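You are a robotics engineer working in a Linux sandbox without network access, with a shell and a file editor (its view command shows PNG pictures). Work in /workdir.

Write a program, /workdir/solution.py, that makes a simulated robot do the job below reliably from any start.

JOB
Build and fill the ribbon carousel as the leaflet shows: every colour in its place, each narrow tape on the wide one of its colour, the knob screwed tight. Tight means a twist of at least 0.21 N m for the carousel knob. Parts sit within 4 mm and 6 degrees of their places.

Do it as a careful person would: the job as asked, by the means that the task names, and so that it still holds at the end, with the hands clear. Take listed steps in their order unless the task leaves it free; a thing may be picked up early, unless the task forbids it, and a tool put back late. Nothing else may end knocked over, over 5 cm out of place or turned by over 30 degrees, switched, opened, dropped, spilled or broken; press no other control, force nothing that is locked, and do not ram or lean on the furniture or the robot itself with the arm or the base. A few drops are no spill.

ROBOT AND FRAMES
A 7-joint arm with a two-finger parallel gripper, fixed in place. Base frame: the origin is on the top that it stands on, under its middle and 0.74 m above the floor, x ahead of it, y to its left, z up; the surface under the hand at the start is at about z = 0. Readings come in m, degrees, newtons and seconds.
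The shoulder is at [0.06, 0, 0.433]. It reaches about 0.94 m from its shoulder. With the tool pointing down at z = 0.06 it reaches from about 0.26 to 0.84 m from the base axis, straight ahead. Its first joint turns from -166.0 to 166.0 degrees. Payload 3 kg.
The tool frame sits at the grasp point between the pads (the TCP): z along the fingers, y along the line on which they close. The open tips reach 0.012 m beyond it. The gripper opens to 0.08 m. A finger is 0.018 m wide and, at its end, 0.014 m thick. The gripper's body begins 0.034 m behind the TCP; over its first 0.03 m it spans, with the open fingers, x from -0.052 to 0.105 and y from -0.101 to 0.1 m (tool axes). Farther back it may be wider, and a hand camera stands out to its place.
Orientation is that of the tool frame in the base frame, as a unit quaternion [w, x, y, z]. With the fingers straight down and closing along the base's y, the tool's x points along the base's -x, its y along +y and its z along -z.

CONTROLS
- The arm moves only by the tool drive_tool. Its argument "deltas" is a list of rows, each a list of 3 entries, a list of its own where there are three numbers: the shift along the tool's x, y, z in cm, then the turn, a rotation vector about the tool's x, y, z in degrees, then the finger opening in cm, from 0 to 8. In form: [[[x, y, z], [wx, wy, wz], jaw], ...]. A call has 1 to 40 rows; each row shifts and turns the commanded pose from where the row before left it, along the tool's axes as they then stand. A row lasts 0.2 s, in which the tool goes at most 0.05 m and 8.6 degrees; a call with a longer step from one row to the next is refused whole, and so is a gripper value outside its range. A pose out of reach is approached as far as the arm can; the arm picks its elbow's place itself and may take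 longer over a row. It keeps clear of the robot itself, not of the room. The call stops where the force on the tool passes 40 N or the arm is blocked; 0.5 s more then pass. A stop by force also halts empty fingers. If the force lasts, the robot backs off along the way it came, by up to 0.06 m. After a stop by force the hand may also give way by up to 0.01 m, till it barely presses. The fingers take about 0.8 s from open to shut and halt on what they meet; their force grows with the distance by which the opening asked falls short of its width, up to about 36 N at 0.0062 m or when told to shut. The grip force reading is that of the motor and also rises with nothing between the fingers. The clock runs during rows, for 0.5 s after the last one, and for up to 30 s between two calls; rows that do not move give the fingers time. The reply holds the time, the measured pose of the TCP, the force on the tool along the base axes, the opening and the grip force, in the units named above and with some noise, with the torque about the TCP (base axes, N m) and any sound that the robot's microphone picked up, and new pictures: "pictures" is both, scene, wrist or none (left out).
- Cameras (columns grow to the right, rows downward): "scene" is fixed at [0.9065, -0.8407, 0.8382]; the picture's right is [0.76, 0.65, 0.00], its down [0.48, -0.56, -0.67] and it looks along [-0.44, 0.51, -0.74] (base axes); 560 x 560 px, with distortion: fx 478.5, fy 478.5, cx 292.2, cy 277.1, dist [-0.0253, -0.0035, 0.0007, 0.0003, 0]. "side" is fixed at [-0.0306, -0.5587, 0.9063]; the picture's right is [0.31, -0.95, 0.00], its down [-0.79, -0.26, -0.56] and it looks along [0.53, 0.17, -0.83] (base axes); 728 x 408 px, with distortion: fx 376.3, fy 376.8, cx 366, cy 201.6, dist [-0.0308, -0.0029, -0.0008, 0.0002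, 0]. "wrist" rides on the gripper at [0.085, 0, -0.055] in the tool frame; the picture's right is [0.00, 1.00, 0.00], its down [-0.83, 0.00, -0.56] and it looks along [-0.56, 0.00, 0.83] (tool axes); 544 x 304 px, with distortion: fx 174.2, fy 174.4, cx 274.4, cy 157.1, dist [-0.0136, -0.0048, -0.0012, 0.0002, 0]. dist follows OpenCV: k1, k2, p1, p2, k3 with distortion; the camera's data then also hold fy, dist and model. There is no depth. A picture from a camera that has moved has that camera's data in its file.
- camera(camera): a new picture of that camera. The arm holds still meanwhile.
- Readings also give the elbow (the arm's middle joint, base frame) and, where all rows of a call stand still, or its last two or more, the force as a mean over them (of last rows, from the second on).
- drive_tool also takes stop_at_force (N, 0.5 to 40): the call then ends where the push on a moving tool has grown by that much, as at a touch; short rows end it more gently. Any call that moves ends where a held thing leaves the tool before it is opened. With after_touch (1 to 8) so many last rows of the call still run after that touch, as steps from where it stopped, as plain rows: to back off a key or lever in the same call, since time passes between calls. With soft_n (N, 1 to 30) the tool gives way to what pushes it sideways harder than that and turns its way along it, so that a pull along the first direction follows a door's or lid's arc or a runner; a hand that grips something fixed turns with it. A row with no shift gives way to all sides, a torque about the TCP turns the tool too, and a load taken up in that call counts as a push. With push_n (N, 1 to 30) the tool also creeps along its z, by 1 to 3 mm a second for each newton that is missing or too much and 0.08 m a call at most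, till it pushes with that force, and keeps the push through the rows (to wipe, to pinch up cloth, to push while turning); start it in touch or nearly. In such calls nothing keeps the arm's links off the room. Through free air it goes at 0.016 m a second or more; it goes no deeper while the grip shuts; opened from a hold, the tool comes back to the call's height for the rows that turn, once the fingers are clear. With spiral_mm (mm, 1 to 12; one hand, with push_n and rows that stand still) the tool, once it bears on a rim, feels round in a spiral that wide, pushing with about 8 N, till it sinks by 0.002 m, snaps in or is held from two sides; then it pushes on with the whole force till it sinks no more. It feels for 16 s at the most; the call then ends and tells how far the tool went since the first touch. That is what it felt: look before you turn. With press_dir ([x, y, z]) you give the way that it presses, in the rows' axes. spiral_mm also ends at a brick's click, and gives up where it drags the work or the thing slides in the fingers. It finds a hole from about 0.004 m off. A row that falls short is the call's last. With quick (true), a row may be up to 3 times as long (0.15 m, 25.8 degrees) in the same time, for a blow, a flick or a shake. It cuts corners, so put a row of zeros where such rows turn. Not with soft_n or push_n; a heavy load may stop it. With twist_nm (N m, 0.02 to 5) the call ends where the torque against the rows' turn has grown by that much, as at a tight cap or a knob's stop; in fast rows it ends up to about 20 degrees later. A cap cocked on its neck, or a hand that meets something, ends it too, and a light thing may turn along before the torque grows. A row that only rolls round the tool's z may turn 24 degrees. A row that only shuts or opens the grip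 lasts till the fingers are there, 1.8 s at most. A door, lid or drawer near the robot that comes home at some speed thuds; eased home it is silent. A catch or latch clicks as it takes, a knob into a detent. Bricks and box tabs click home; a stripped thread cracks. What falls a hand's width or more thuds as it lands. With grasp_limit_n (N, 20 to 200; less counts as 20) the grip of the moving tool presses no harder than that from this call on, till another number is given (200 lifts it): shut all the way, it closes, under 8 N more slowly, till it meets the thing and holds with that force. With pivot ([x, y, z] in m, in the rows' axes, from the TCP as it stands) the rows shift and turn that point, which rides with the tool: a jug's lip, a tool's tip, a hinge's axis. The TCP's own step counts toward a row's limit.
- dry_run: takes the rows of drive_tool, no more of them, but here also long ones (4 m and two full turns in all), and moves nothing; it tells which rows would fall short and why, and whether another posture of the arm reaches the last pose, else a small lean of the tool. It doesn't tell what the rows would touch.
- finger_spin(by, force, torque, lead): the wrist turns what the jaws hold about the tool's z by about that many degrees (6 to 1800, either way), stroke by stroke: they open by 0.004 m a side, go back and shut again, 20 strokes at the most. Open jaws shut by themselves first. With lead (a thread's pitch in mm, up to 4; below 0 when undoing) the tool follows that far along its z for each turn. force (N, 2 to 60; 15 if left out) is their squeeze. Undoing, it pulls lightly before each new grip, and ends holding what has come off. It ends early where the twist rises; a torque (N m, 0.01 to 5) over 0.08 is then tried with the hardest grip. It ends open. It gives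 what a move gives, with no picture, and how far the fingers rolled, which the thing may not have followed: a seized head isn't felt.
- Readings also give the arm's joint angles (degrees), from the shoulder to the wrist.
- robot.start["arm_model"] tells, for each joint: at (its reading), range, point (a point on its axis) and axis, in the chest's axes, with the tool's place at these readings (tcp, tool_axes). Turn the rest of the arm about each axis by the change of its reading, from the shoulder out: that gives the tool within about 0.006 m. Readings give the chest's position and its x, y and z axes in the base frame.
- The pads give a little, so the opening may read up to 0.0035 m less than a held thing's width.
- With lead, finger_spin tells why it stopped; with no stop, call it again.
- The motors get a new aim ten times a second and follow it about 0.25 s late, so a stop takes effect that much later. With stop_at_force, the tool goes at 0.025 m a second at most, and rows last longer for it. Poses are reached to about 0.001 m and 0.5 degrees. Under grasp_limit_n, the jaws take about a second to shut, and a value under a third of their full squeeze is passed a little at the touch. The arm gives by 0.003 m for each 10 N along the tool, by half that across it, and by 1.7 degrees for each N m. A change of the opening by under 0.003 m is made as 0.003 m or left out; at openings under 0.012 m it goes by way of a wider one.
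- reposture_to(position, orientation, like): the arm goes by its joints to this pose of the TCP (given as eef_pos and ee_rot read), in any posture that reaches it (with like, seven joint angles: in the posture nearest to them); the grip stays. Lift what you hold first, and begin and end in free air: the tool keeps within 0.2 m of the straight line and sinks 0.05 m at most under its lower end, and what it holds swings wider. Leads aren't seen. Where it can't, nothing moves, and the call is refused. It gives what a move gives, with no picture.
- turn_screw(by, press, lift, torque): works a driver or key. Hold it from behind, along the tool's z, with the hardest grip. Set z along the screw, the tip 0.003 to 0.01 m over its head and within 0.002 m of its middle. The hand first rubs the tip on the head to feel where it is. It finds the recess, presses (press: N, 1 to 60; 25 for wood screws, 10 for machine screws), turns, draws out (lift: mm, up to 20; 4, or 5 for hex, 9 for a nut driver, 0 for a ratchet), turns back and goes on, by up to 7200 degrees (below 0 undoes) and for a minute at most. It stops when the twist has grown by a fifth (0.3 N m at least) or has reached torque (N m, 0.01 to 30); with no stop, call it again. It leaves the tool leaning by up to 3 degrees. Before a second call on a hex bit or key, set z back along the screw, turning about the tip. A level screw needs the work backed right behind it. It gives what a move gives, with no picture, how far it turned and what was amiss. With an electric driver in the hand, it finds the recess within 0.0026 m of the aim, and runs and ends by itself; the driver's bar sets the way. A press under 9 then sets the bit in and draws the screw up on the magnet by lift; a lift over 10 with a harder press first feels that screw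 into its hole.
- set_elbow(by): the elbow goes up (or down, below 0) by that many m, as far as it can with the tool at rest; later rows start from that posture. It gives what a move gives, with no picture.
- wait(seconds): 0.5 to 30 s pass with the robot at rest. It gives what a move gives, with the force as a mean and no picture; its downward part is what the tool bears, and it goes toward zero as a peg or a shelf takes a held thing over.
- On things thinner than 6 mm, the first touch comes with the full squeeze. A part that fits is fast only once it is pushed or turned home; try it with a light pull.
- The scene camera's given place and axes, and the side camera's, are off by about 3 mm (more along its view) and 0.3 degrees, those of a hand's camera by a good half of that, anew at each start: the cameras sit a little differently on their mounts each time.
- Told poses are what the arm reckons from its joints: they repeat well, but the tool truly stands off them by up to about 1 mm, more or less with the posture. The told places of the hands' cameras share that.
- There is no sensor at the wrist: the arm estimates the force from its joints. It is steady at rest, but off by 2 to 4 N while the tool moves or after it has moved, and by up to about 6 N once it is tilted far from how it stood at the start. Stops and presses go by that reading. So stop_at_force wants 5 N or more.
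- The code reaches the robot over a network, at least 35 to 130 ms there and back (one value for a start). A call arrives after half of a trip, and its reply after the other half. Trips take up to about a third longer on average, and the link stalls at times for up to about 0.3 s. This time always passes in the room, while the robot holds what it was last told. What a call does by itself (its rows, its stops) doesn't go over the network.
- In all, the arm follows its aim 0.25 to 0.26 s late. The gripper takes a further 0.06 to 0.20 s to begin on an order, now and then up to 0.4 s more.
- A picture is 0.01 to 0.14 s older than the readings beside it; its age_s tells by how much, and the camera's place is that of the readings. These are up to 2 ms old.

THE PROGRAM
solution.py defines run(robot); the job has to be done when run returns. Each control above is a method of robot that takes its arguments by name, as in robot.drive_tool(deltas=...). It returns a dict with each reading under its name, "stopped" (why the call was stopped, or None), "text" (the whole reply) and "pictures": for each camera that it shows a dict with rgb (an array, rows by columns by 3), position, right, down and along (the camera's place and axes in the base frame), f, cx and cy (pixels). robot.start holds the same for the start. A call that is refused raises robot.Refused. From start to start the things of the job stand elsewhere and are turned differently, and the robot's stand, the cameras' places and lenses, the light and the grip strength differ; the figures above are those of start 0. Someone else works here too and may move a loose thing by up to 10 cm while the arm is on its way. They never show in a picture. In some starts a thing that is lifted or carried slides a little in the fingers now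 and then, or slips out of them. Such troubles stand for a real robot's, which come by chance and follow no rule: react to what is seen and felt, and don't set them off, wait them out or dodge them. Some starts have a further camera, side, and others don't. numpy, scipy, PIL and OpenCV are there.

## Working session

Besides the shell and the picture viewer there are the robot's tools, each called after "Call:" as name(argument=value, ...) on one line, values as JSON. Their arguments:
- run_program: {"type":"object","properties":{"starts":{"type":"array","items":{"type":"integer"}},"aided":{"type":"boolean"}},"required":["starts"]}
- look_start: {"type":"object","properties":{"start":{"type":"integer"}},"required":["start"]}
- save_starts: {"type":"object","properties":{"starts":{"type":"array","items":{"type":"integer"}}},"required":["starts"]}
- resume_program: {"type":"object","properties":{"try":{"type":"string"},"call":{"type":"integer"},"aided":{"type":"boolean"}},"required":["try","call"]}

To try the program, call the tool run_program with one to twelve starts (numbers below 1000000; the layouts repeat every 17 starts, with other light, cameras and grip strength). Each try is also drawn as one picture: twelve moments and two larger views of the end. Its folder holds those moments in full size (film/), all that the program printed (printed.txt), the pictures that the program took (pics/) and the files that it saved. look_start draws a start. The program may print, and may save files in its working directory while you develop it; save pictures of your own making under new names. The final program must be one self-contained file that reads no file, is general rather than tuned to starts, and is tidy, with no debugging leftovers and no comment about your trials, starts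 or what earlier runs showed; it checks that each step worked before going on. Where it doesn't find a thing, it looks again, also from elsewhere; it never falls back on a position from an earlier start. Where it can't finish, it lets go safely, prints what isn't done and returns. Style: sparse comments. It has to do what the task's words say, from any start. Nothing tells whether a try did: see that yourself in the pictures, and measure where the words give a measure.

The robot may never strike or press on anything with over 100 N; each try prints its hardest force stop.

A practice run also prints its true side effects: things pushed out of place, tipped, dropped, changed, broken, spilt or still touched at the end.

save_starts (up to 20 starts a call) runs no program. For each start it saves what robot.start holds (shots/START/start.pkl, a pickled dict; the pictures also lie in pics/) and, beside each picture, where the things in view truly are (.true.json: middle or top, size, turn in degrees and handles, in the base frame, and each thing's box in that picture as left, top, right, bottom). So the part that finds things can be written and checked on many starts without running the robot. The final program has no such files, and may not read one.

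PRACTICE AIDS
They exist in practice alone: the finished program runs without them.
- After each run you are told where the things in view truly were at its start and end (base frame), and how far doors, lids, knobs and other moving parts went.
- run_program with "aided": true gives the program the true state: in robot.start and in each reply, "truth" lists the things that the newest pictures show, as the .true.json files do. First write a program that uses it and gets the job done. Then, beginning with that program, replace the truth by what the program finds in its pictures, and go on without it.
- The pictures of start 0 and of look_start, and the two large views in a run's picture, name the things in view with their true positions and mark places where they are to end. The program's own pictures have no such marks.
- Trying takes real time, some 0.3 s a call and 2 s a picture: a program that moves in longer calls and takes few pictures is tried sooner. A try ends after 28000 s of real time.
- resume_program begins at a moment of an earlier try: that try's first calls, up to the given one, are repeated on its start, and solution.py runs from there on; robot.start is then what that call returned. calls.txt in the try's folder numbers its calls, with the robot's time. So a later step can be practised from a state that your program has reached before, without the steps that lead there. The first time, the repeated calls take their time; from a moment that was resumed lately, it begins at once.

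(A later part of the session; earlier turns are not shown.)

```bash
cd /workdir; cat src/a_head.py src/b_see.py
```

```text
"""Builds and fills the ribbon carousel: dowels, spools, deck, tapes, sleeve and knob."""
import copy
import math
from collections import namedtuple
from functools import cached_property

import cv2
import numpy as np
from scipy.optimize import linear_sum_assignment
from scipy.sparse.csgraph import dijkstra
from scipy.spatial.transform import Rotation

MM = 0.001
X, Y, Z = np.eye(3)
MAT_TOP = 0.009


class Trouble(Exception):
    """A step did not work."""


# ---------------------------------------------------------------- geometry

def unit(v):
    return v / (np.linalg.norm(v, axis=-1, keepdims=True) + 1e-12)


def turn(vector):
    """Rotation matrix of a rotation vector in degrees."""
    return Rotation.from_rotvec(np.asarray(vector, float), degrees=True).as_matrix()


def rotvec(R):
    return Rotation.from_matrix(R).as_rotvec(degrees=True)


def angle(a, b):
    return math.degrees(math.acos(np.clip(unit(a) @ unit(b), -1, 1)))


def bearing(v):
    return math.degrees(math.atan2(v[1], v[0]))


def swing(a, b):
    """Shortest rotation that takes direction a to b."""
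    axis = np.cross(a, b)
    if np.linalg.norm(axis) < 1e-9:
        axis = np.cross(a, X if abs(a[0]) < 0.9 else Y)
    return turn(unit(axis) * angle(a, b))


def circle(radius, z, count, start=0.0):
    a = start + np.arange(count) * 2 * np.pi / count
    return np.c_[radius * np.cos(a), radius * np.sin(a), np.full(count, z)]


def lattice(*ranges):
    return np.stack(np.meshgrid(*ranges, indexing="ij"), -1).reshape(-1, len(ranges))


def span(half, step):
    n = int(half / step)
    return np.arange(-n, n + 1) * step


def ramp(value, low, high):
    return np.clip((value - low) / (high - low), 0, 1)


class Pose:
    def __init__(self, p=(0, 0, 0), R=np.eye(3)):
        self.p, self.R = np.array(p, float), np.array(R, float)

    def __call__(self, points):
        return np.asarray(points) @ self.R.T + self.p

    def __matmul__(self, other):
        return Pose(self(other.p), self.R @ other.R)

    def local(self, points):
        return (np.asarray(points) - self.p) @ self.R

    def inverse(self):
        return Pose(-self.p @ self.R, self.R.T)

    def shifted(self, by):
        return Pose(self.p + by, self.R)

    @property
    def axis(self):
        return self.R[:, 2]


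# ---------------------------------------------------------------- shapes

class Lathe:
    """A turned body, in mm: its outline as (radius, height) from the foot up."""

    def __init__(self, outline, bore=0.0, at=(0, 0), soft=(), marks=()):
        self.r, self.z = np.array(outline, float).T * MM
        self.bore, self.at = bore * MM, np.array([at[0], at[1], 0]) * MM
        self.soft = soft
        self.marks = [np.array(m, float) * MM for m in marks]
        if bore:
            self.marks += [np.array([0, 0, self.bore, z]) for z in self.z[[0, -1]]]

    def holds(self, points, margin):
        r = np.hypot(points[..., 0] - self.at[0], points[..., 1] - self.at[1])
        z = points[..., 2]
        solid = (r < np.interp(z, self.z, self.r) - margin) & (z > self.z[0] + margin) & (z < self.z[-1] - margin)
        return solid & (r > self.bore + margin) if self.bore else solid

    def distance(self, points):
        side = np.hypot(points[..., 0] - self.at[0], points[..., 1] - self.at[1]) - self.r.max()
        over = np.maximum(points[..., 2] - self.z[-1], self.z[0] - points[..., 2])
        return np.hypot(np.maximum(side, 0), np.maximum(over, 0)) + np.minimum(np.maximum(side, over), 0)

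    def skin(self):
        rings = [(np.interp(z, self.z, self.r), z) for z in np.linspace(*self.z[[0, -1]], 2 + int(np.ptp(self.z) / 0.008))]
        rings += [(r, self.z[-1]) for r in np.arange(self.r[-1] - 0.008, 0, -0.008)]
        return np.vstack([circle(r, z, int(np.clip(r / MM, 8, 72))) for r, z in rings]) + self.at

    def edges(self, eye, step):
        """Points and tangents of the rims and limbs that an eye at that place would see as lines."""
        eye = eye - self.at
        normals = np.c_[np.r_[0, np.diff(self.z), 0], np.r_[-1, -np.diff(self.r), 1]]
        points, tangents = [], []
        rings = [(0, 0, r, z) for r, z in zip(self.r, self.z)] + self.marks
        for i, (x, y, r, z) in enumerate(rings):
            out = circle(1, 0, int(np.clip(2 * np.pi * r / step, 10, 90)))
            ring = out * r + (x, y, z)
            if i in self.soft:
                facing = [((out * nr + Z * nz) * (eye - ring)).sum(1) for nr, nz in normals[i:i + 2]]
                keep = facing[0] * facing[1] < 0
                out, ring = out[keep], ring[keep]
            points.append(ring)
            tangents.append(np.c_[-out[:, 1], out[:, 0], out[:, 2]])
        for r0, r1, z0, z1 in zip(self.r, self.r[1:], self.z, self.z[1:]):
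            cos = (r0 + (r1 - r0) / max(z1 - z0, 1e-6) * (eye[2] - z0)) / (math.hypot(*eye[:2]) + 1e-9)
            if z1 - z0 < 0.5 * MM or abs(cos) >= 1:
                continue
            count = max(1, round((z1 - z0) / step))
            for a in math.atan2(eye[1], eye[0]) + np.array([1, -1]) * math.acos(cos):
                out = np.array([math.cos(a), math.sin(a), 0])
                along = out * (r1 - r0) + Z * (z1 - z0)
                points.append(out * r0 + Z * z0 + np.outer((np.arange(count) + 0.5) / count, along))
                tangents.append(np.tile(unit(along), (count, 1)))
        return np.vstack(points) + self.at, np.vstack(tangents)


class Block:
    """A box between two corners, in mm."""

    def __init__(self, low, high):
        self.low, self.high = np.array(low) * MM, np.array(high) * MM
        self.levels = [self.high[2]] + [self.low[2]] * (high[2] - low[2] > 10)

    def holds(self, points, margin):
        return ((points > self.low + margin) & (points < self.high - margin)).all(-1)

    def distance(self, points):
        out = np.maximum(self.low - points, points - self.high)
        return np.linalg.norm(np.maximum(out, 0), axis=-1) + np.minimum(out.max(-1), 0)

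    def skin(self):
        step = max(0.006, (self.high - self.low).max() / 32)
        xs, ys = (np.linspace(a, b, 2 + int((b - a) / step)) for a, b in zip(self.low[:2], self.high[:2]))
        return lattice(xs, ys, self.high[2:])

    def edges(self, eye, step):
        points, tangents = [], []
        for k in (0, 1):
            ranges = [(self.low[0], self.high[0]), (self.low[1], self.high[1]), self.levels]
            ranges[k] = np.arange(self.low[k] + step / 2, self.high[k], 2 * step)
            points.append(lattice(*ranges))
            tangents.append(np.tile(np.eye(3)[k], (len(points[-1]), 1)))
        return np.vstack(points), np.vstack(tangents)


class Shape:
    """Bodies about the foot of an upright axis; they are painted outside the radius `plain` (mm)."""

    def __init__(self, bodies, radius, height, plain=0.0):
        self.bodies = bodies
        self.radius, self.height, self.plain = radius * MM, height * MM, plain * MM
        self.middle = Z * self.height / 2
        self.size = math.hypot(self.radius, self.height / 2)

    def holds(self, points, margin=0.0):
        return np.any([body.holds(points, margin) for body in self.bodies], axis=0)

    def distance(self, points):
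        return np.min([body.distance(points) for body in self.bodies], axis=0)

    @cached_property
    def skin(self):
        return np.vstack([body.skin() for body in self.bodies])

    def edges(self, eye, step):
        parts = [body.edges(eye, step) for body in self.bodies]
        return np.vstack([p for p, _ in parts]), np.vstack([t for _, t in parts])

    def resting(self, place, R, floor):
        """The pose, turned by R, whose middle is over `place` and which touches the floor."""
        cos = R[2, 2]
        sin = math.sqrt(max(0.0, 1 - cos * cos))
        lathe = self.bodies[0]
        lowest = (lathe.z * cos - lathe.r * sin).min() if isinstance(lathe, Lathe) else 0.0
        middle = R @ self.middle
        return Pose([place[0] - middle[0], place[1] - middle[1], floor - lowest], R)


HOLES = circle(62, 0, 4)[:, :2]
PEGS = circle(54, 0, 4, np.pi / 4)[:, :2]
RACK_HOLES = [(x, 0) for x in (-67.5, -22.5, 22.5, 67.5)]

DISC = Lathe([(92.5, 9), (92.5, 21)], soft=(0,), marks=[(x, y, 4.25, 21) for x, y in HOLES])
BASE = Shape([DISC, Lathe([(12, 21), (12, 53)]), Lathe([(4, 53), (4, 132), (2.4, 135)], soft=(1,))], 92.5, 135)
DECK = Shape([Lathe([(80, 0), (80, 5.5)], soft=(0,), marks=[(x, y, 5.5, 5.5) for x, y in HOLES]),
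              Lathe([(10.9, 5.5), (10.9, 35)], bore=4.5)]
             + [Lathe([(14.4, 5.5), (14.4, 47.3), (12, 50.9)], at=at, soft=(1,)) for at in PEGS], 80, 51)
DOWEL = Shape([Lathe([(3.6, 0), (4.2, 3), (4.8, 18), (4.8, 55.5), (3.2, 58)], soft=(1, 2, 3))], 5, 58)
SPOOL = Shape([Lathe([(26, 0), (26, 26)], bore=5.5, marks=[(0, 0, 14.2, 0), (0, 0, 14.2, 26)])], 26, 26, plain=14.2)
WIDE = Shape([Lathe([(22, 0), (22, 25)], bore=15)], 22, 25, plain=17)
NARROW = Shape([Lathe([(22, 0), (22, 15)], bore=15)], 22, 15, plain=17)
SLEEVE = Shape([Lathe([(11, 0), (11, 33.8)], bore=4.4)], 11, 33.8, plain=5)
KNOB = Shape([Lathe([(9, 0), (9, 15.2), (13.6, 15.3), (15.6, 19), (15.6, 30.6), (12.5, 33.2), (6.2, 35)],
                    soft=range(1, 7))], 15.6, 35)
RACK = Shape([Block((-80, -13, 0), (80, 13, 16))], 81, 16)
MAT = Shape([Block((-380, -225, -9), (380, 105, 0))], 440, 0)


# ---------------------------------------------------------------- seeing

# hue, its tolerance, least saturation
PAINTS = {"red": (348, 16, 0.38), "orange": (27, 12, 0.5), "teal": (182, 18, 0.28), "purple": (268, 24, 0.25),
          "pink": (333, 18, 0.26), "yellow": (50, 11, 0.4), "green": (136, 26, 0.24), "blue": (211, 16, 0.28),
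          "wood": (31, 10, 0.38)}
OPPONENT = np.float32([[1 / 3, 0.8, 0.4], [1 / 3, -0.8, 0.4], [1 / 3, 0, -0.8]])
RAY_STEPS = np.r_[1.2, 2.4, 4:40:2.5, 40:150:5] * MM

Hand = namedtuple("Hand", "pose opening")


def in_fingers(points, opening):
    x, y, z = np.abs(points[..., 0]), np.abs(points[..., 1]) - opening / 2, points[..., 2]
    back = np.maximum(-z - 0.006, 0)
    finger = (x < 0.0115) & (z < 0.0135) & (y > 0.3 * back) & (y < 0.0155 + 0.5 * back)
    return finger | ((z < -0.033) & (x < 0.024) & (np.abs(points[..., 1]) < 0.105))


class View:
    """A picture with its camera, and the maps that are drawn from it."""

    def __init__(self, picture, hand=None):
        self.rgb = np.asarray(picture["rgb"])[..., :3].astype(np.float32)
        u, _, v = np.linalg.svd(np.array([picture["right"], picture["down"], picture["along"]], float))
        self.told = self.camera = Pose(picture["position"], (u @ v).T)
        self.f = np.array([picture["f"], picture.get("fy", picture["f"])])
        self.centre = np.array([picture["cx"], picture["cy"]])
        self.dist = np.array(picture.get("dist", np.zeros(5)), float)
        self.hand, self.gain, self.maps = hand, np.ones(3, np.float32), {}
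        self.colour = cv2.GaussianBlur(self.rgb, (0, 0), 0.7) @ OPPONENT

    def correct(self, mount, gain):
        self.camera, self.gain, self.maps = self.told @ mount, np.float32(gain), {}
        return self

    def project(self, points):
        local = self.camera.local(points)
        depth = np.maximum(local[..., 2], 1e-3)
        x, y = np.clip(local[..., 0] / depth, -2, 2), np.clip(local[..., 1] / depth, -2, 2)
        k1, k2, p1, p2 = self.dist[:4]
        r2 = x * x + y * y
        bend = 1 + k1 * r2 + k2 * r2 * r2
        return np.stack([x * bend + 2 * p1 * x * y + p2 * (r2 + 2 * x * x),
                         y * bend + p1 * (r2 + 2 * y * y) + 2 * p2 * x * y], -1) * self.f + self.centre

    def frames(self, pixels, border=2):
        height, width = self.rgb.shape[:2]
        return ((pixels > border) & (pixels < (width - 1 - border, height - 1 - border))).all(-1)

    def pixel_size(self, point):
        return max(self.camera.local(point)[2], 0.02) / self.f[0]

    @staticmethod
    def read(image, pixels):
        shape = pixels.shape[:-1]
        if not pixels.size:
            return np.zeros(shape + image.shape[2:], np.float32)
        grid = np.float32(pixels).reshape(-1, shape[-1], 2)
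        rows = [cv2.remap(image, grid[i:i + 30000], None, cv2.INTER_LINEAR) for i in range(0, len(grid), 30000)]
        return np.concatenate(rows).reshape(shape + image.shape[2:])

    def lines(self, blur):
        """Strength and doubled direction of the colour edges."""
        if blur not in self.maps:
            gx, gy = (cv2.Sobel(self.colour, cv2.CV_32F, dx, 1 - dx, scale=1 / 8) for dx in (1, 0))
            xx, yy, xy = (gx * gx).sum(2), (gy * gy).sum(2), (gx * gy).sum(2)
            floor = (0.035 * (cv2.GaussianBlur(self.colour[..., 0], (0, 0), 3) + 30)) ** 2
            field = np.dstack([xx - yy, 2 * xy]) / (xx + yy + floor)[..., None]
            self.maps[blur] = cv2.GaussianBlur(field, (0, 0), blur) if blur else field
        return self.maps[blur]

    def paint(self, name):
        """How well each pixel goes with a paint, from 0 to 1."""
        if name not in self.maps:
            if "hsv" not in self.maps:
                balanced = cv2.GaussianBlur(self.rgb, (0, 0), 0.8) * self.gain / 255
                self.maps["hsv"] = cv2.split(cv2.cvtColor(balanced, cv2.COLOR_RGB2HSV))
            hue, saturation, value = self.maps["hsv"]

            def off(middle):
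                return np.abs((hue - middle + 180) % 360 - 180)

            if name in PAINTS:
                middle, width, least = PAINTS[name]
                match = ramp(off(middle), 1.6 * width, 0.8 * width) * ramp(saturation, least - 0.08, least + 0.06)
            else:
                around = cv2.medianBlur(np.uint8(np.clip(value * 200, 0, 255)), 51) / np.float32(200) + 0.02
                if name == "white":
                    match = ramp(saturation, 0.24, 0.12) * ramp(value / around, 0.6, 1.2)
                else:
                    match = ramp(off(22), 30, 18) * ramp(saturation, 0.3, 0.46) * ramp(value / around, 1.15, 0.85)
            self.maps[name] = np.float32(match)
        return self.maps[name]

    def clutter(self):
        """How far edges of all directions meet around each pixel."""
        field = self.lines(0)
        return 4 * (cv2.GaussianBlur(np.linalg.norm(field, axis=2), (0, 0), 3) - np.linalg.norm(self.lines(3), axis=2))

    def uncovered(self, things):
        """1 for pixels that show neither one of the things nor a finger, else 0."""
        mask = np.ones(self.rgb.shape[:2], np.float32)
        hulls = [pose(body.skin()) for shape, pose in things for body in shape.bodies]
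        if self.hand:
            outline = lattice((-0.011, 0.011), self.hand.opening / 2 + np.array([0, 0.018]), (-0.04, 0.013))
            hulls += [self.hand.pose(outline * (1, side, 1)) for side in (1, -1)]
        for points in hulls:
            points = points[self.camera.local(points)[:, 2] > 0.02]
            if len(points) > 2:
                cv2.fillConvexPoly(mask, cv2.convexHull(np.int32(self.project(points).round())), 0.0)
        return cv2.erode(mask, np.ones((5, 5), np.uint8))

    def hidden(self, points, things, margin=0.4 * MM):
        """Which points lie behind the hand or one of the things, given as (shape, pose)."""
        rays = points[:, None] + unit(self.camera.p - points)[:, None] * RAY_STEPS[:, None]
        behind = np.zeros(len(points), bool)
        for shape, pose in things:
            if np.linalg.norm(rays[:, ::4] - pose(shape.middle), axis=-1).min(initial=1) < shape.size + 0.02:
                behind |= shape.holds(pose.local(rays), margin).any(1)
        if self.hand:
            near = self.camera.p + unit(points - self.camera.p)[:, None] * np.arange(0.05, 0.13, 0.004)[:, None]
            ahead = np.arange(0.05, 0.13, 0.004) < np.linalg.norm(points - self.camera.p, axis=1)[:, None] - 0.002
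            behind |= (in_fingers(self.hand.pose.local(near), self.hand.opening) & ahead).any(1)
        return behind

    def outline(self, shape, pose, others=(), spacing=2.5):
        """The shape's visible edge points (its own axes), their pixels and their normals in the picture."""
        step = spacing * self.pixel_size(pose(shape.middle))
        points, tangents = shape.edges(pose.local(self.camera.p), step)
        world = pose(points)
        pixels = self.project(world)
        keep = self.frames(pixels) & ~self.hidden(world, [(shape, pose), *others])
        along = unit(self.project(world + 1e-4 * tangents @ pose.R.T) - pixels)
        return points[keep], pixels[keep], np.c_[-along[keep, 1], along[keep, 0]]

    def patches(self, shape, pose, others=()):
        """Pixels that should bear the shape's paint, and pixels in and around it that should not."""
        middle = pose(shape.middle)
        frame = swing(Z, unit(middle - self.camera.p))
        across = np.abs(pose.axis @ frame[:, :2])
        if across.max() > 0.3:
            frame = frame @ turn(Z * bearing(pose.axis @ frame[:, :2]))
        sin = min(1.0, np.linalg.norm(across))
        halo = 0.25 * shape.radius + 2 * self.pixel_size(middle)
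        half = (shape.height / 2 * sin + shape.radius * math.sqrt(1 - sin * sin) + halo, shape.radius + halo)
        spots = middle + lattice(np.linspace(-1, 1, 15) * half[0], np.linspace(-1, 1, 14) * half[1]) @ frame[:, :2].T
        rays = spots[:, None] + unit(spots - self.camera.p)[:, None] * np.linspace(-1, 1, 36)[:, None] * shape.size
        solid = shape.holds(pose.local(rays))
        hit = solid.any(1)
        first = np.where(hit[:, None], rays[np.arange(len(rays)), solid.argmax(1)], spots)
        painted = hit & (np.hypot(*pose.local(first)[:, :2].T) >= shape.plain)
        pixels = self.project(spots)
        keep = self.frames(pixels) & ~self.hidden(first, others)
        return pixels[keep & painted], pixels[keep & ~painted], (keep & hit).sum() / max(hit.sum(), 1)

    def match(self, shape, paint, pose, shifts=np.zeros((1, 3)), others=(), blur=0):
        """How well edges and paint bear out the pose under each small shift, and how much of it is in sight."""
        _, pixels, normals = self.outline(shape, pose, others, 3.0 if blur else 2.0)
        on, off, share = self.patches(shape, pose, others) if paint else (pixels, None, 1.0)
        if len(pixels) < 8 or not len(on):
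            return np.zeros(len(shifts)), 0.0
        middle = pose(shape.middle)
        moves = (self.project(middle + shifts) - self.project(middle))[:, None]
        doubled = np.c_[normals[:, 0] ** 2 - normals[:, 1] ** 2, 2 * normals[:, 0] * normals[:, 1]]
        score = (self.read(self.lines(blur), pixels + moves) * doubled).sum(2).mean(1)
        if paint:
            tint = self.read(self.paint(paint), on + moves).mean(1)
            if len(off):
                tint -= self.read(self.paint(paint), off + moves).mean(1)
            score = (score + tint) / 2
        return score, share

    def nearest_edges(self, pixels, normals, reach):
        """Offsets along the normals to the best edge within reach, and weights."""
        steps = np.arange(-reach - 1, reach + 1.01, 0.5)
        line = pixels[:, None] + steps[:, None] * normals[:, None]
        side = np.c_[-normals[:, 1], normals[:, 0]][:, None] * 0.7
        profile = (self.read(self.colour, line + side) + self.read(self.colour, line - side)) / 2
        slope = np.linalg.norm(profile[:, 2:] - profile[:, :-2], axis=2) / (profile[..., 0].mean(1)[:, None] + 30)
        peak = (slope[:, 1:-1] >= slope[:, 2:]) & (slope[:, 1:-1] >= slope[:, :-2])
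        best = (np.sqrt(slope[:, 1:-1]) * peak * np.exp(-0.5 * (steps[2:-2] / reach) ** 2)).argmax(1)
        row = np.arange(len(best))
        a, b, c = (slope[row, best + i] for i in range(3))
        offset = steps[best + 2] + np.clip(0.25 * (a - c) / np.minimum(a - 2 * b + c, -1e-9), -0.3, 0.3)
        return offset, ramp(b, 0.01, 0.08) * peak[row, best]


Slack = namedtuple("Slack", "shift turn frame", defaults=[np.eye(3)])
UPRIGHT = Slack((20, 20, 0.6), (0.2, 0.2, 5))
TILTED = Slack((20, 20, 1), (4, 4, 4))
LOOSE = Slack((20, 20, 4), (12, 12, 12))
FAINT, CLEAR = 0.25, 0.35


def adjust(shape, posed, x, views, others, reaches):
    """Draws an outline onto the edges in the views. `posed(x, view)` is its pose; x is in units of its doubt."""
    basis = np.eye(len(x))
    for reach in reaches:
        rows, errors, weights = [], [], []
        for view in views:
            points, pixels, normals = view.outline(shape, posed(x, view), others)
            if len(points) >= 6:
                offset, weight = view.nearest_edges(pixels, normals, reach)
                nudged = [view.project(posed(x + 1e-3 * e, view)(points)) for e in basis]
                rows.append(((np.array(nudged) - pixels) * normals).sum(2).T / 1e-3)
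                errors.append(offset)
                weights.append(weight)
        if not rows:
            break
        J, error, weight = np.vstack(rows), np.concatenate(errors), np.concatenate(weights)
        step = np.zeros(len(x))
        for softness in (1, 0.5, 0.3, 0.3):
            w = weight / (1 + ((error - J @ step) / (softness * reach)) ** 2)
            step = np.linalg.solve(J.T @ (J * w[:, None]) + basis, J.T @ (w * error) - x)
        x = x + step
    return x


def fit(shape, pose, views, slack, others=(), reaches=(3, 2, 1.5, 1.5), prior=None):
    """The pose near the given one that the views bear out best; the slack is in mm and degrees."""
    prior = prior or pose
    scale = np.r_[np.array(slack.shift) * MM, slack.turn]
    pivot = prior(shape.middle)

    def posed(x, _=None):
        R = turn(slack.frame @ (x * scale)[3:]) @ prior.R
        return Pose(pivot + slack.frame @ (x * scale)[:3] - R @ shape.middle, R)

    x = np.r_[(pose(shape.middle) - pivot) @ slack.frame, rotvec(pose.R @ prior.R.T) @ slack.frame] / scale
    return posed(adjust(shape, posed, x, views, others, reaches))


def calibrate(shape, pose, views):
    """How the wrist camera sits off its told place, and the true pose of an upright shape seen from several sides."""
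    def mount(x):
        return Pose(x[:3] * 2 * MM, turn(x[3:6] * 0.3))

    def placed(x):
        return Pose(pose.p + x[6:9] * (20, 20, 0.1) * MM, turn(Z * x[9] * 5) @ pose.R)

    def posed(x, view):
        return view.told @ mount(x).inverse() @ view.told.inverse() @ placed(x)

    x = adjust(shape, posed, np.zeros(10), views, (), (5, 4, 3, 2, 1.5, 1.5))
    return mount(x), placed(x)


def rate(shape, paint, pose, views, others=()):
    """Mean match over the views, or None where too little of the shape is in sight."""
    scores, shares = zip(*(view.match(shape, paint, pose, others=others) for view in views))
    if max(shares) < 0.35:
        return None
    return float(np.average([s[0] for s in scores], weights=np.square(shares)))


def scan(shape, paint, poses, views, half, step, others=()):
    """Best level shift of each pose within a square; gives (score, pose), the best first."""
    shifts = lattice(span(half, step), span(half, step), [0.0])
    found = []
    for pose in poses:
        total, weight = np.zeros(len(shifts)), 0.0
        for view in views:
            if view.frames(view.project(pose(shape.middle)), -10):
                score, share = view.match(shape, paint, pose, shifts, others, blur=1.0)
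                total, weight = total + score * share, weight + share
        if weight > 0.25:
            found.append((total.max() / max(weight, 0.6), pose.shifted(shifts[total.argmax()])))
    return sorted(found, key=lambda item: -item[0])
```

```bash
cd /workdir; cat src/c_world.py src/d_arm.py
```

```text
# ---------------------------------------------------------------- the kit

class Part:
    """A loose part: `seat` is its foot in the carousel base's axes (mm), `grip` the height it is taken at,
    `entry` how far over its seat it first meets its pin or hole."""

    def __init__(self, name, shape, paint, seat, grip, entry, width=None, drop=0.0):
        self.name, self.shape, self.paint = name, shape, paint
        self.seat, self.grip, self.entry, self.drop = np.array(seat) * MM, grip * MM, entry * MM, drop * MM
        self.width = width * MM if width else 2 * shape.radius
        self.jaw = self.width + 0.014
        self.pose, self.mounted, self.racked = None, False, shape is DOWEL

    @property
    def reversible(self):
        return self.shape in (SPOOL, WIDE, NARROW, SLEEVE)


def leaflet_parts():
    """The leaflet's steps in order. Seen from its reader, x runs to the right and y away."""
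    spools = dict(zip(("red", "purple", "orange", "teal"), HOLES))
    tapes = dict(zip(("pink", "blue", "yellow", "green"), PEGS))
    return ([Part(f"dowel {i + 1}", DOWEL, "wood", (*at, 6), 45, 15) for i, at in enumerate(HOLES)]
            + [Part(f"{c} spool", SPOOL, c, (*spools[c], 21), 15, 43) for c in ("teal", "orange", "purple", "red")]
            + [Part("deck", DECK, "wood", (0, 0, 53), 38, 82, width=22, drop=13)]
            + [Part(f"{name} {c} tape", shape, c, (*tapes[c], z), grip, 104 - z)
               for name, shape, z, grip in (("wide", WIDE, 58.5, 16), ("narrow", NARROW, 83.5, 14.2))
               for c in ("green", "yellow", "blue", "pink")]
            + [Part("sleeve", SLEEVE, "white", (0, 0, 88), 24, 47),
               Part("knob", KNOB, "brown", (0, 0, 122), 24.5, 13)])


def joined(pieces, like):
    """One shape from (shape, offset) pairs."""
    bodies = []
    for shape, offset in pieces:
        for body in map(copy.copy, shape.bodies):
            if isinstance(body, Lathe):
                body.at, body.z = body.at + (*offset[:2], 0), body.z + offset[2]
                body.marks = [mark + (0, 0, 0, offset[2]) for mark in body.marks]
            bodies.append(body)
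    return Shape(bodies, like.radius / MM, like.height / MM)


LEAFLET = Shape([Block((-210, -297, -6), (210, 0, 0))], 370, 0)
LEAFLET_INK = [(x, y) for x in (-150, -50, 50, 150) for y in (-78, -168)] + [(-100, -245), (100, -250)]
STAND = Shape([Block((-200, -150, 0), (152, 250, 102)), Lathe([(85, 100), (85, 330)], at=(60, 0))], 320, 330)


def upright(shape, place, floor, heading=0.0):
    return shape.resting(place, turn(Z * heading), floor)


def level(pose):
    """The pose laid flat on the mat."""
    return Pose((*pose.p[:2], MAT_TOP), turn(Z * bearing(pose.R[:, 0])))


def best(found, otherwise=None):
    """The (score, pose) with the highest score."""
    return max(found, key=lambda item: item[0], default=(0.0, otherwise))


def peaks(image, count, spacing):
    top = (image >= cv2.dilate(image, np.ones((spacing, spacing), np.uint8))) & (image > 0.02)
    rows, columns = np.nonzero(top)
    order = np.argsort(-image[rows, columns])[:count]
    return list(zip(rows[order], columns[order]))


class Bench:
    """What is believed to stand where."""

    def __init__(self):
        self.parts = leaflet_parts()
        self.base = self.mat = self.rack = self.leaflet = None

    def find_base(self, view):
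        """Finds the white disc together with the mat around it."""
        disc = Shape([Lathe([(92.5, 9), (92.5, 21)], soft=(0,))], 92.5, 21)
        tiles = [upright(disc, place, MAT_TOP) for place in lattice(span(0.9, 0.08), span(0.9, 0.08))
                 if 0.2 < np.linalg.norm(place) < 0.9]
        found = []
        for _, pose in scan(disc, None, tiles, [view], 0.042, 0.003)[:4]:
            pose = fit(disc, pose, [view], UPRIGHT)
            mats = [Pose(pose.p, turn(Z * heading)) for heading in range(0, 360, 2)]
            score, mat = scan(MAT, None, mats, [view], 0.03, 0.005)[0]
            mat = fit(MAT, mat, [view], UPRIGHT, reaches=(5, 3, 2, 2))
            found.append((min(rate(disc, None, pose, [view]) or 0, 2 * score), pose, mat))
        score, pose, mat = max(found, key=lambda item: item[0], default=(0, None, None))
        if score > 0.3:
            self.mat, self.base = level(mat), level(Pose(pose.p, mat.R))
        return score > 0.3

    def find_leaflet(self, views):
        """Finds the leaflet by its pictures; it leans back behind the mat."""
        lean = turn(X * 63)
        ink = np.c_[np.array(LEAFLET_INK) * MM, np.zeros(len(LEAFLET_INK))]
        blots = (ink[:, None] + circle(0.012, 0, 6)).reshape(-1, 3)
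        paper = (ink[:, None] + X * np.array([[-0.043], [0.043]])).reshape(-1, 3)
        shifts = lattice(span(0.2, 0.005), 0.17 + span(0.06, 0.004), [-MAT_TOP]) @ self.mat.R.T + self.mat.p
        found = []
        for view in views:
            light = np.log(cv2.GaussianBlur(view.rgb.min(2), (0, 0), 1.5) + 10)
            dark = np.minimum(cv2.morphologyEx(light, cv2.MORPH_BLACKHAT, np.ones((41, 41), np.uint8)), 0.6)
            for heading in range(-15, 16, 2):
                R = self.mat.R @ turn(Z * heading) @ lean
                tops = shifts + R @ Y * 0.297
                on, off = (view.read(dark, view.project(tops[:, None] + points @ R.T)).mean(1)
                           for points in (blots, paper))
                found.append(((on - off).max(), Pose(tops[(on - off).argmax()], R)))
        self.leaflet = best(found)[1]

    def white_balance(self, views):
        spots = self.base(np.vstack([circle(r, 0.021, 16, 0.2) for r in (0.045, 0.08)]))
        colours = np.vstack([view.read(view.rgb, view.project(spots)[None])[0] for view in views])
        colours = colours[(colours.max(1) < 252) & (colours.mean(1) > 60)]
        if len(colours) < 6:
            return np.ones(3)
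        return np.median(colours.mean(1, keepdims=True) / colours * (1.01, 1.0, 0.98), axis=0)

    def overhang(self, points):
        """How far points lie outside the mat (below 0: inside)."""
        mat, local = MAT.bodies[0], self.mat.local(points)[..., :2]
        return np.maximum(mat.low[:2] - local, local - mat.high[:2]).max(-1)

    def stances(self, shape, place, lying=False):
        """The ways in which a shape can rest about a place."""
        beyond = self.overhang(place)
        out = unit(self.overhang(place + 1e-4 * np.eye(3)) - beyond)
        floors = [z for z, fits in ((MAT_TOP, beyond < 0.012), (0.0, beyond > -0.008)) if fits]
        if np.linalg.norm(place[:2] - self.base.p[:2]) < BASE.radius + 0.01:
            floors = [self.base.p[2] + z for z in (0.021, 0.0585)]
        if lying:
            sides = [turn(Z * heading) @ turn(Y * (104 if shape is KNOB else 90))
                     for heading in range(0, 360 if shape in (KNOB, DOWEL) else 180, 15)]
            return [shape.resting(place, R, z) for z in floors for R in sides]
        headings = range(0, 90, 8) if shape is DECK else [0]
        poses = [upright(shape, place, z, heading) for z in floors for heading in headings]
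        if 0.02 < shape.radius < 0.03 and -0.012 < beyond < shape.radius + 0.005:
            poses.append(shape.resting(place, turn(np.cross(Z, out) * 18), 0.0))
        return poses

    def spots(self, shape, paint, views, count, near=None, lying=False):
        """Free places on the table where the views show a blob of the paint, about the shape's size."""
        step = 0.004
        xs, ys = span(0.6, step), np.arange(-0.264, 0.36, step)
        height = 0.004 if shape is DECK else shape.radius if lying else 0.6 * shape.height
        grid = self.mat(lattice(xs, ys, [height])).reshape(len(xs), len(ys), 3)
        size = min(max(shape.radius, 0.008), 0.05) / step
        things = self.things() + [(LEAFLET, self.leaflet), (STAND, Pose())]
        total, weights = 0.0, 0.5
        for view in views:
            pixels, free = view.project(grid), view.uncovered(things)
            tint = view.read(view.paint(paint) * free, pixels)
            tint = cv2.GaussianBlur(tint, (0, 0), 0.6 * size, borderType=cv2.BORDER_CONSTANT)
            flanks = [np.roll(tint, k, (0, 1)) + np.roll(tint, -k, (0, 1))
                      for k in np.int32(np.round(circle(2.2 * size, 0, 12)[:6, :2]))]
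            blobs = tint - np.max(flanks, axis=0) / 2
            if shape.radius < 0.018:
                blobs = np.maximum(blobs, 0) + 0.3 * cv2.GaussianBlur(view.read(view.clutter() * free, pixels), (0, 0), size)
            weight = view.read(free, pixels) * np.minimum(view.f[0] / 500 / np.linalg.norm(grid - view.camera.p, axis=2), 2)
            total, weights = total + weight * blobs, weights + weight
        blobs = np.float32(total / weights)
        if near is not None:
            blobs[np.linalg.norm(grid[..., :2] - near[:2], axis=-1) > 0.15] = 0
        return [grid[i] for i in peaks(blobs, count, 2 * int(size) + 3)]

    def sighting(self, shape, paint, views, stances, half=0.014):
        """The best pose that comes of fitting some stances to the nearest views, with its score."""
        middle = stances[0](shape.middle)
        others = [thing for thing in self.things() if np.linalg.norm(thing[1].p - middle) < 0.25]
        views = [view for view in views if view.hand and view.frames(view.project(middle), -5)]
        views = sorted(views, key=lambda view: np.linalg.norm(view.camera.p - middle))[:3]
        found = []
        for _, pose in scan(shape, paint, stances, views, half, max(0.002, half / 15), others)[:2]:
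            slack = UPRIGHT if pose.axis[2] > 0.999 else TILTED
            pose = fit(shape, pose, views, slack, others, reaches=(2.5, 1.5, 1.5))
            found.append((rate(shape, paint, pose, views, others) or 0.0, pose))
        return best(found, stances[0])

    def sightings(self, shape, paint, views, count, near=None, lying=False):
        return [self.sighting(shape, paint, views, self.stances(shape, place, lying), 0.03 if shape.radius > 0.05 else 0.014)
                for place in self.spots(shape, paint, views, count, near, lying)]

    def find_rack(self, views, near=None):
        """Finds the rack with the dowels that still stand in it; it is tried first where it was."""
        dowels = [(part, np.array([*at, 0]) * MM) for part, at in zip(self.parts, RACK_HOLES) if part.racked]
        shape = joined([(RACK, (0, 0, 0))] + [(DOWEL, at) for _, at in dowels], RACK)
        before, self.rack = self.rack, None
        for part, _ in dowels:
            part.pose = None
        score, pose = self.sighting(shape, "wood", views, [before]) if before else (0.0, None)
        if score < CLEAR:
            headings = bearing((before or self.mat).R[:, 0]) + span(31, 6)
            score, pose = best([self.sighting(shape, "wood", views, [upright(shape, place, MAT_TOP, h) for h in headings], 0.04)
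                                for place in self.spots(RACK, "wood", views, 3, near)])
        debug("  rack", score, before and pose and (pose.p - before.p) * 1000)
        if score > CLEAR:
            self.rack = level(pose)
            for part, at in dowels:
                part.pose = self.rack @ Pose(at)

    def refit(self, part, views, half=0.016):
        """Fits a part near where it is believed to be; its place is forgotten if it isn't there."""
        if part.racked:
            return self.find_rack(views, part.pose.p)
        before, part.pose = part.pose, None
        stances = [before] + self.stances(part.shape, before(part.shape.middle)) * (part.shape is not DECK)
        score, pose = self.sighting(part.shape, part.paint, views, stances, half)
        debug("  spot", part.name, score, (pose.p - before.p) * 1000, pose.p, angle(pose.axis, Z))
        if score > CLEAR:
            part.pose = pose

    def tell_twins(self, part, views):
        """If the tape in sight is the other one of its colour, the two trade places."""
        twin = next((p for p in self.parts if p.paint == part.paint and p is not part and not p.mounted), None)
        if part.shape in (WIDE, NARROW) and twin:
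            before, part.pose = part.pose, None
            lying = abs(before.axis[2]) < 0.6
            own, other = (self.sighting(p.shape, p.paint, views, self.stances(p.shape, before(part.shape.middle), lying))
                          for p in (part, twin))
            debug("  twins", own[0], other[0])
            part.pose, twin.pose = (twin.pose, other[1]) if other[0] > own[0] + 0.03 else (before, twin.pose)

    def share_out(self, parts, views, near=None, lying=False):
        """Gives the things seen to the parts that they resemble most."""
        places, table = [], {}
        for i, part in enumerate(parts):
            count = 8 if part.shape.radius < 0.018 else 3
            for score, pose in self.sightings(part.shape, part.paint, views, count, near, lying):
                middle = pose(part.shape.middle)[:2]
                j = next((j for j, at in enumerate(places) if np.linalg.norm(at - middle) < 0.025), len(places))
                if j == len(places):
                    places.append(middle)
                table[i, j] = best([table.get((i, j), (0.0, None)), (score, pose)])
        scores = np.zeros((len(parts), len(places)))
        for key, (score, _) in table.items():
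            scores[key] = score
        for i, j in zip(*linear_sum_assignment(-np.where(scores > FAINT, scores, 0))):
            if scores[i, j] < 0.6: debug("stock", parts[i].name, np.sort(scores[i])[::-1][:3].round(2), scores[i, j])
            if scores[i, j] > FAINT:
                parts[i].pose = table[i, j][1]

    def take_stock(self, views, near=None):
        """Looks for all things whose places aren't known, the big ones first."""
        missing = [part for part in self.parts if not (part.mounted or part.pose or part.racked)]
        for shapes in ([DECK], [SPOOL, WIDE, NARROW], [RACK], [KNOB, SLEEVE]):
            if RACK in shapes and self.rack is None:
                self.find_rack(views, near)
            self.share_out([part for part in missing if part.shape in shapes], views, near)

    def seat(self, part):
        return Pose(self.base(part.seat), self.base.R)

    def carousel(self):
        return joined([(BASE, (0, 0, 0))] + [(part.shape, part.seat) for part in self.parts if part.mounted], BASE)

    def things(self, without=None, fixed=False):
        """The carousel, the rack and, unless only the fixed are asked for, the loose parts, as (shape, pose)."""
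        things = [(self.carousel(), self.base)] + ([(RACK, self.rack)] if self.rack else [])
        loose = [part for part in self.parts if part.pose and not part.mounted and part is not without]
        return things + ([] if fixed else [(part.shape, part.pose) for part in loose])

    def cloud(self, without=None, near=None):
        """Points on the outside of all things but one part."""
        things = self.things(without) + [(LEAFLET, self.leaflet), (STAND, Pose())]
        points = np.vstack([pose(shape.skin) for shape, pose in things])
        return points if near is None else points[np.linalg.norm(points - near, axis=1) < 0.36]

# ---------------------------------------------------------------- the arm

DOWN = np.diag([-1.0, 1.0, -1.0])
SKEW = np.array([np.cross(np.eye(3), axis) for axis in np.eye(3)])


def tool_down(place, heading):
    """The tool pointing straight down, its camera toward the heading."""
    return Pose(place, turn(Z * (heading + 180)) @ DOWN)


class Chain:
    """The arm's joints, from the model that the robot gives of itself. Angles are in degrees."""

    def __init__(self, start):
        model = start["arm_model"]
        chest = Pose(start["chest position"], np.array(start["chest axes"]).T)
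        u, _, v = np.linalg.svd(np.array(model["tool_axes"]).T)
        self.tool = chest @ Pose(model["tcp"], u @ v)
        self.at = np.array(model["at"], float)
        self.low, self.high = np.array(model["range"], float).T
        self.points, self.axes = chest(model["point"]), unit(np.array(model["axis"]) @ chest.R.T)
        self.skew = np.tensordot(self.axes, SKEW, 1)
        self.shoulder = self.points[0]

    def forward(self, joints):
        """The tool's pose, and a point and the direction of each joint's axis."""
        a = np.radians(joints - self.at)[:, None, None]
        turns = np.eye(3) + np.sin(a) * self.skew + (1 - np.cos(a)) * (self.skew @ self.skew)
        R, p, points, axes = np.eye(3), np.zeros(3), [], []
        for point, axis, spin in zip(self.points, self.axes, turns):
            points.append(R @ point + p)
            axes.append(R @ axis)
            R = R @ spin
            p = points[-1] - R @ point
        return Pose(p, R) @ self.tool, np.array(points), np.array(axes)

    def strain(self, joints):
        """How awkward a posture is: near a limit, stretched out, or with the elbow to one side."""
        room = np.minimum(joints - self.low, self.high - joints)
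        return float(np.sum(ramp(room, 20, 0) ** 2) + ramp(joints[3], 55, 30) ** 2
                     + (joints[2] / 60) ** 2 + (joints[4] / 120) ** 2)

    def solve(self, pose, seed=None):
        """Joint angles for a pose of the tool, or None."""
        out = pose.p - 0.2 * pose.axis - self.shoulder
        if np.linalg.norm(out) > 0.9:
            return None
        if seed is None:
            stretch = ramp(np.hypot(*out[:2]), 0.25, 0.8)
            roll = (bearing(out) - bearing(-pose.R[:, 0]) - self.low[6] + 16) % 360 + self.low[6] - 16
            seed = np.array([bearing(out), 10 + 55 * stretch, 0, 155 - 85 * stretch, 0, 15 + 30 * stretch, roll])
        low, high = self.low + (5, 5, 5, 28, 5, 5, 10), self.high - (5, 5, 5, 2, 5, 5, 10)
        joints = np.clip(seed, low, high)
        for _ in range(25):
            tool, points, axes = self.forward(joints)
            error = np.r_[pose.p - tool.p, 0.2 * np.radians(rotvec(pose.R @ tool.R.T))]
            if np.linalg.norm(error) < 0.2 * MM:
                return joints
            J = np.radians(np.c_[np.cross(axes, tool.p - points), 0.2 * axes].T)
            ease = np.array([1, 1, 0.1, 1, 0.3, 1, 1])
            for _ in range(2):
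                step = ease * (J.T @ np.linalg.solve((J * ease) @ J.T + 1e-9 * np.eye(6), error))
                ease = np.where((joints + step < low) & (joints <= low) | (joints + step > high) & (joints >= high),
                                1e-6, ease)
            joints = np.clip(joints + step * min(1, 25 / np.abs(step).max()), low, high)
        return None


class Arm:
    """Drives the robot and keeps track of the pose that it was last told."""

    def __init__(self, robot):
        self.robot, self.chain = robot, Chain(robot.start)
        self.note(robot.start)
        self.aim, self.jaw = self.pose, self.opening
        self.lens = self.pose.inverse() @ View(robot.start["pictures"]["wrist"]).told
        self.mount, self.gain = Pose(), np.ones(3)

    def note(self, reply):
        self.pose = Pose(reply["eef_pos"], Rotation.from_quat(np.roll(reply["ee_rot"], -1)).as_matrix())
        self.joints, self.opening = np.array(reply["joint angles"], float), reply["opening"]
        return reply

    def at(self, pose, shift=4 * MM, spin=3):
        return np.linalg.norm(self.pose.p - pose.p) < shift and np.linalg.norm(rotvec(self.pose.R @ pose.R.T)) < spin

    def drive(self, rows, **options):
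        return self.note(self.robot.drive_tool(deltas=[[[*map(float, shift * 100)], [*map(float, spin)], self.jaw * 100]
                                                       for shift, spin in rows], **options))

    def move(self, *goals, pace=0.03, **options):
        """Straight lines through the goals; true if the last was reached."""
        rows, here = [], self.aim
        for goal in goals:
            shift, spin = goal.p - here.p, rotvec(here.R.T @ goal.R)
            count = 1 + int(max(np.linalg.norm(shift) / pace, np.linalg.norm(spin) / 8))
            rows += [(shift @ here.R @ turn(spin * i / count) / count, spin / count) for i in range(count)]
            start, here = here, goal
        reply = self.drive(rows, **options)
        if not reply["stopped"] and self.at(here, 8 * MM):
            self.aim = here.shifted((self.pose.p - here.p) * (0.25 if self.at(here, 2.5 * MM) else 1))
            if not self.at(here, 2.5 * MM): debug("   OFF", (self.pose.p - here.p) * 1000)
            return True
        if "as much as" not in (reply["stopped"] or ""): debug("   SHORT", (self.pose.p - here.p) * 1000, reply["stopped"], self.joints.round(), reply["text"][-300:] if not reply["stopped"] else "")
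        way = unit(here.p - start.p)
        on_line = Pose(start.p + way * (way @ (self.pose.p - start.p)), here.R)
        self.aim = on_line if self.at(on_line, 2.5 * MM) else self.pose
        return False

    def swing_to(self, pose, joints):
        """Goes by the joints to a pose in a given posture; true if it got there."""
        try:
            reply = self.note(self.robot.reposture_to(
                position=pose.p.tolist(), like=joints.tolist(),
                orientation=np.roll(Rotation.from_matrix(pose.R).as_quat(), 1).tolist()))
        except self.robot.Refused as refusal:
            debug("refused", refusal)
            return False
        self.aim = pose if self.at(pose) else self.pose
        return self.at(pose) and not reply["stopped"]

    def feel_in(self, force):
        """Presses down and feels round for the way in."""
        reply = self.drive([(np.zeros(3), np.zeros(3))] * 2, push_n=force, spiral_mm=3, press_dir=(-Z @ self.aim.R).tolist())
        debug("  spiral", reply["stopped"])
        self.aim = self.pose

    def grip(self, opening):
        self.jaw = float(np.clip(opening, 0, 0.08))
        self.drive([(np.zeros(3), np.zeros(3))])

    def look(self):
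        view = View(self.robot.camera(camera="wrist")["pictures"]["wrist"])
        view.hand = Hand(view.told @ self.lens.inverse(), self.opening)
        return view.correct(self.mount, self.gain)
```

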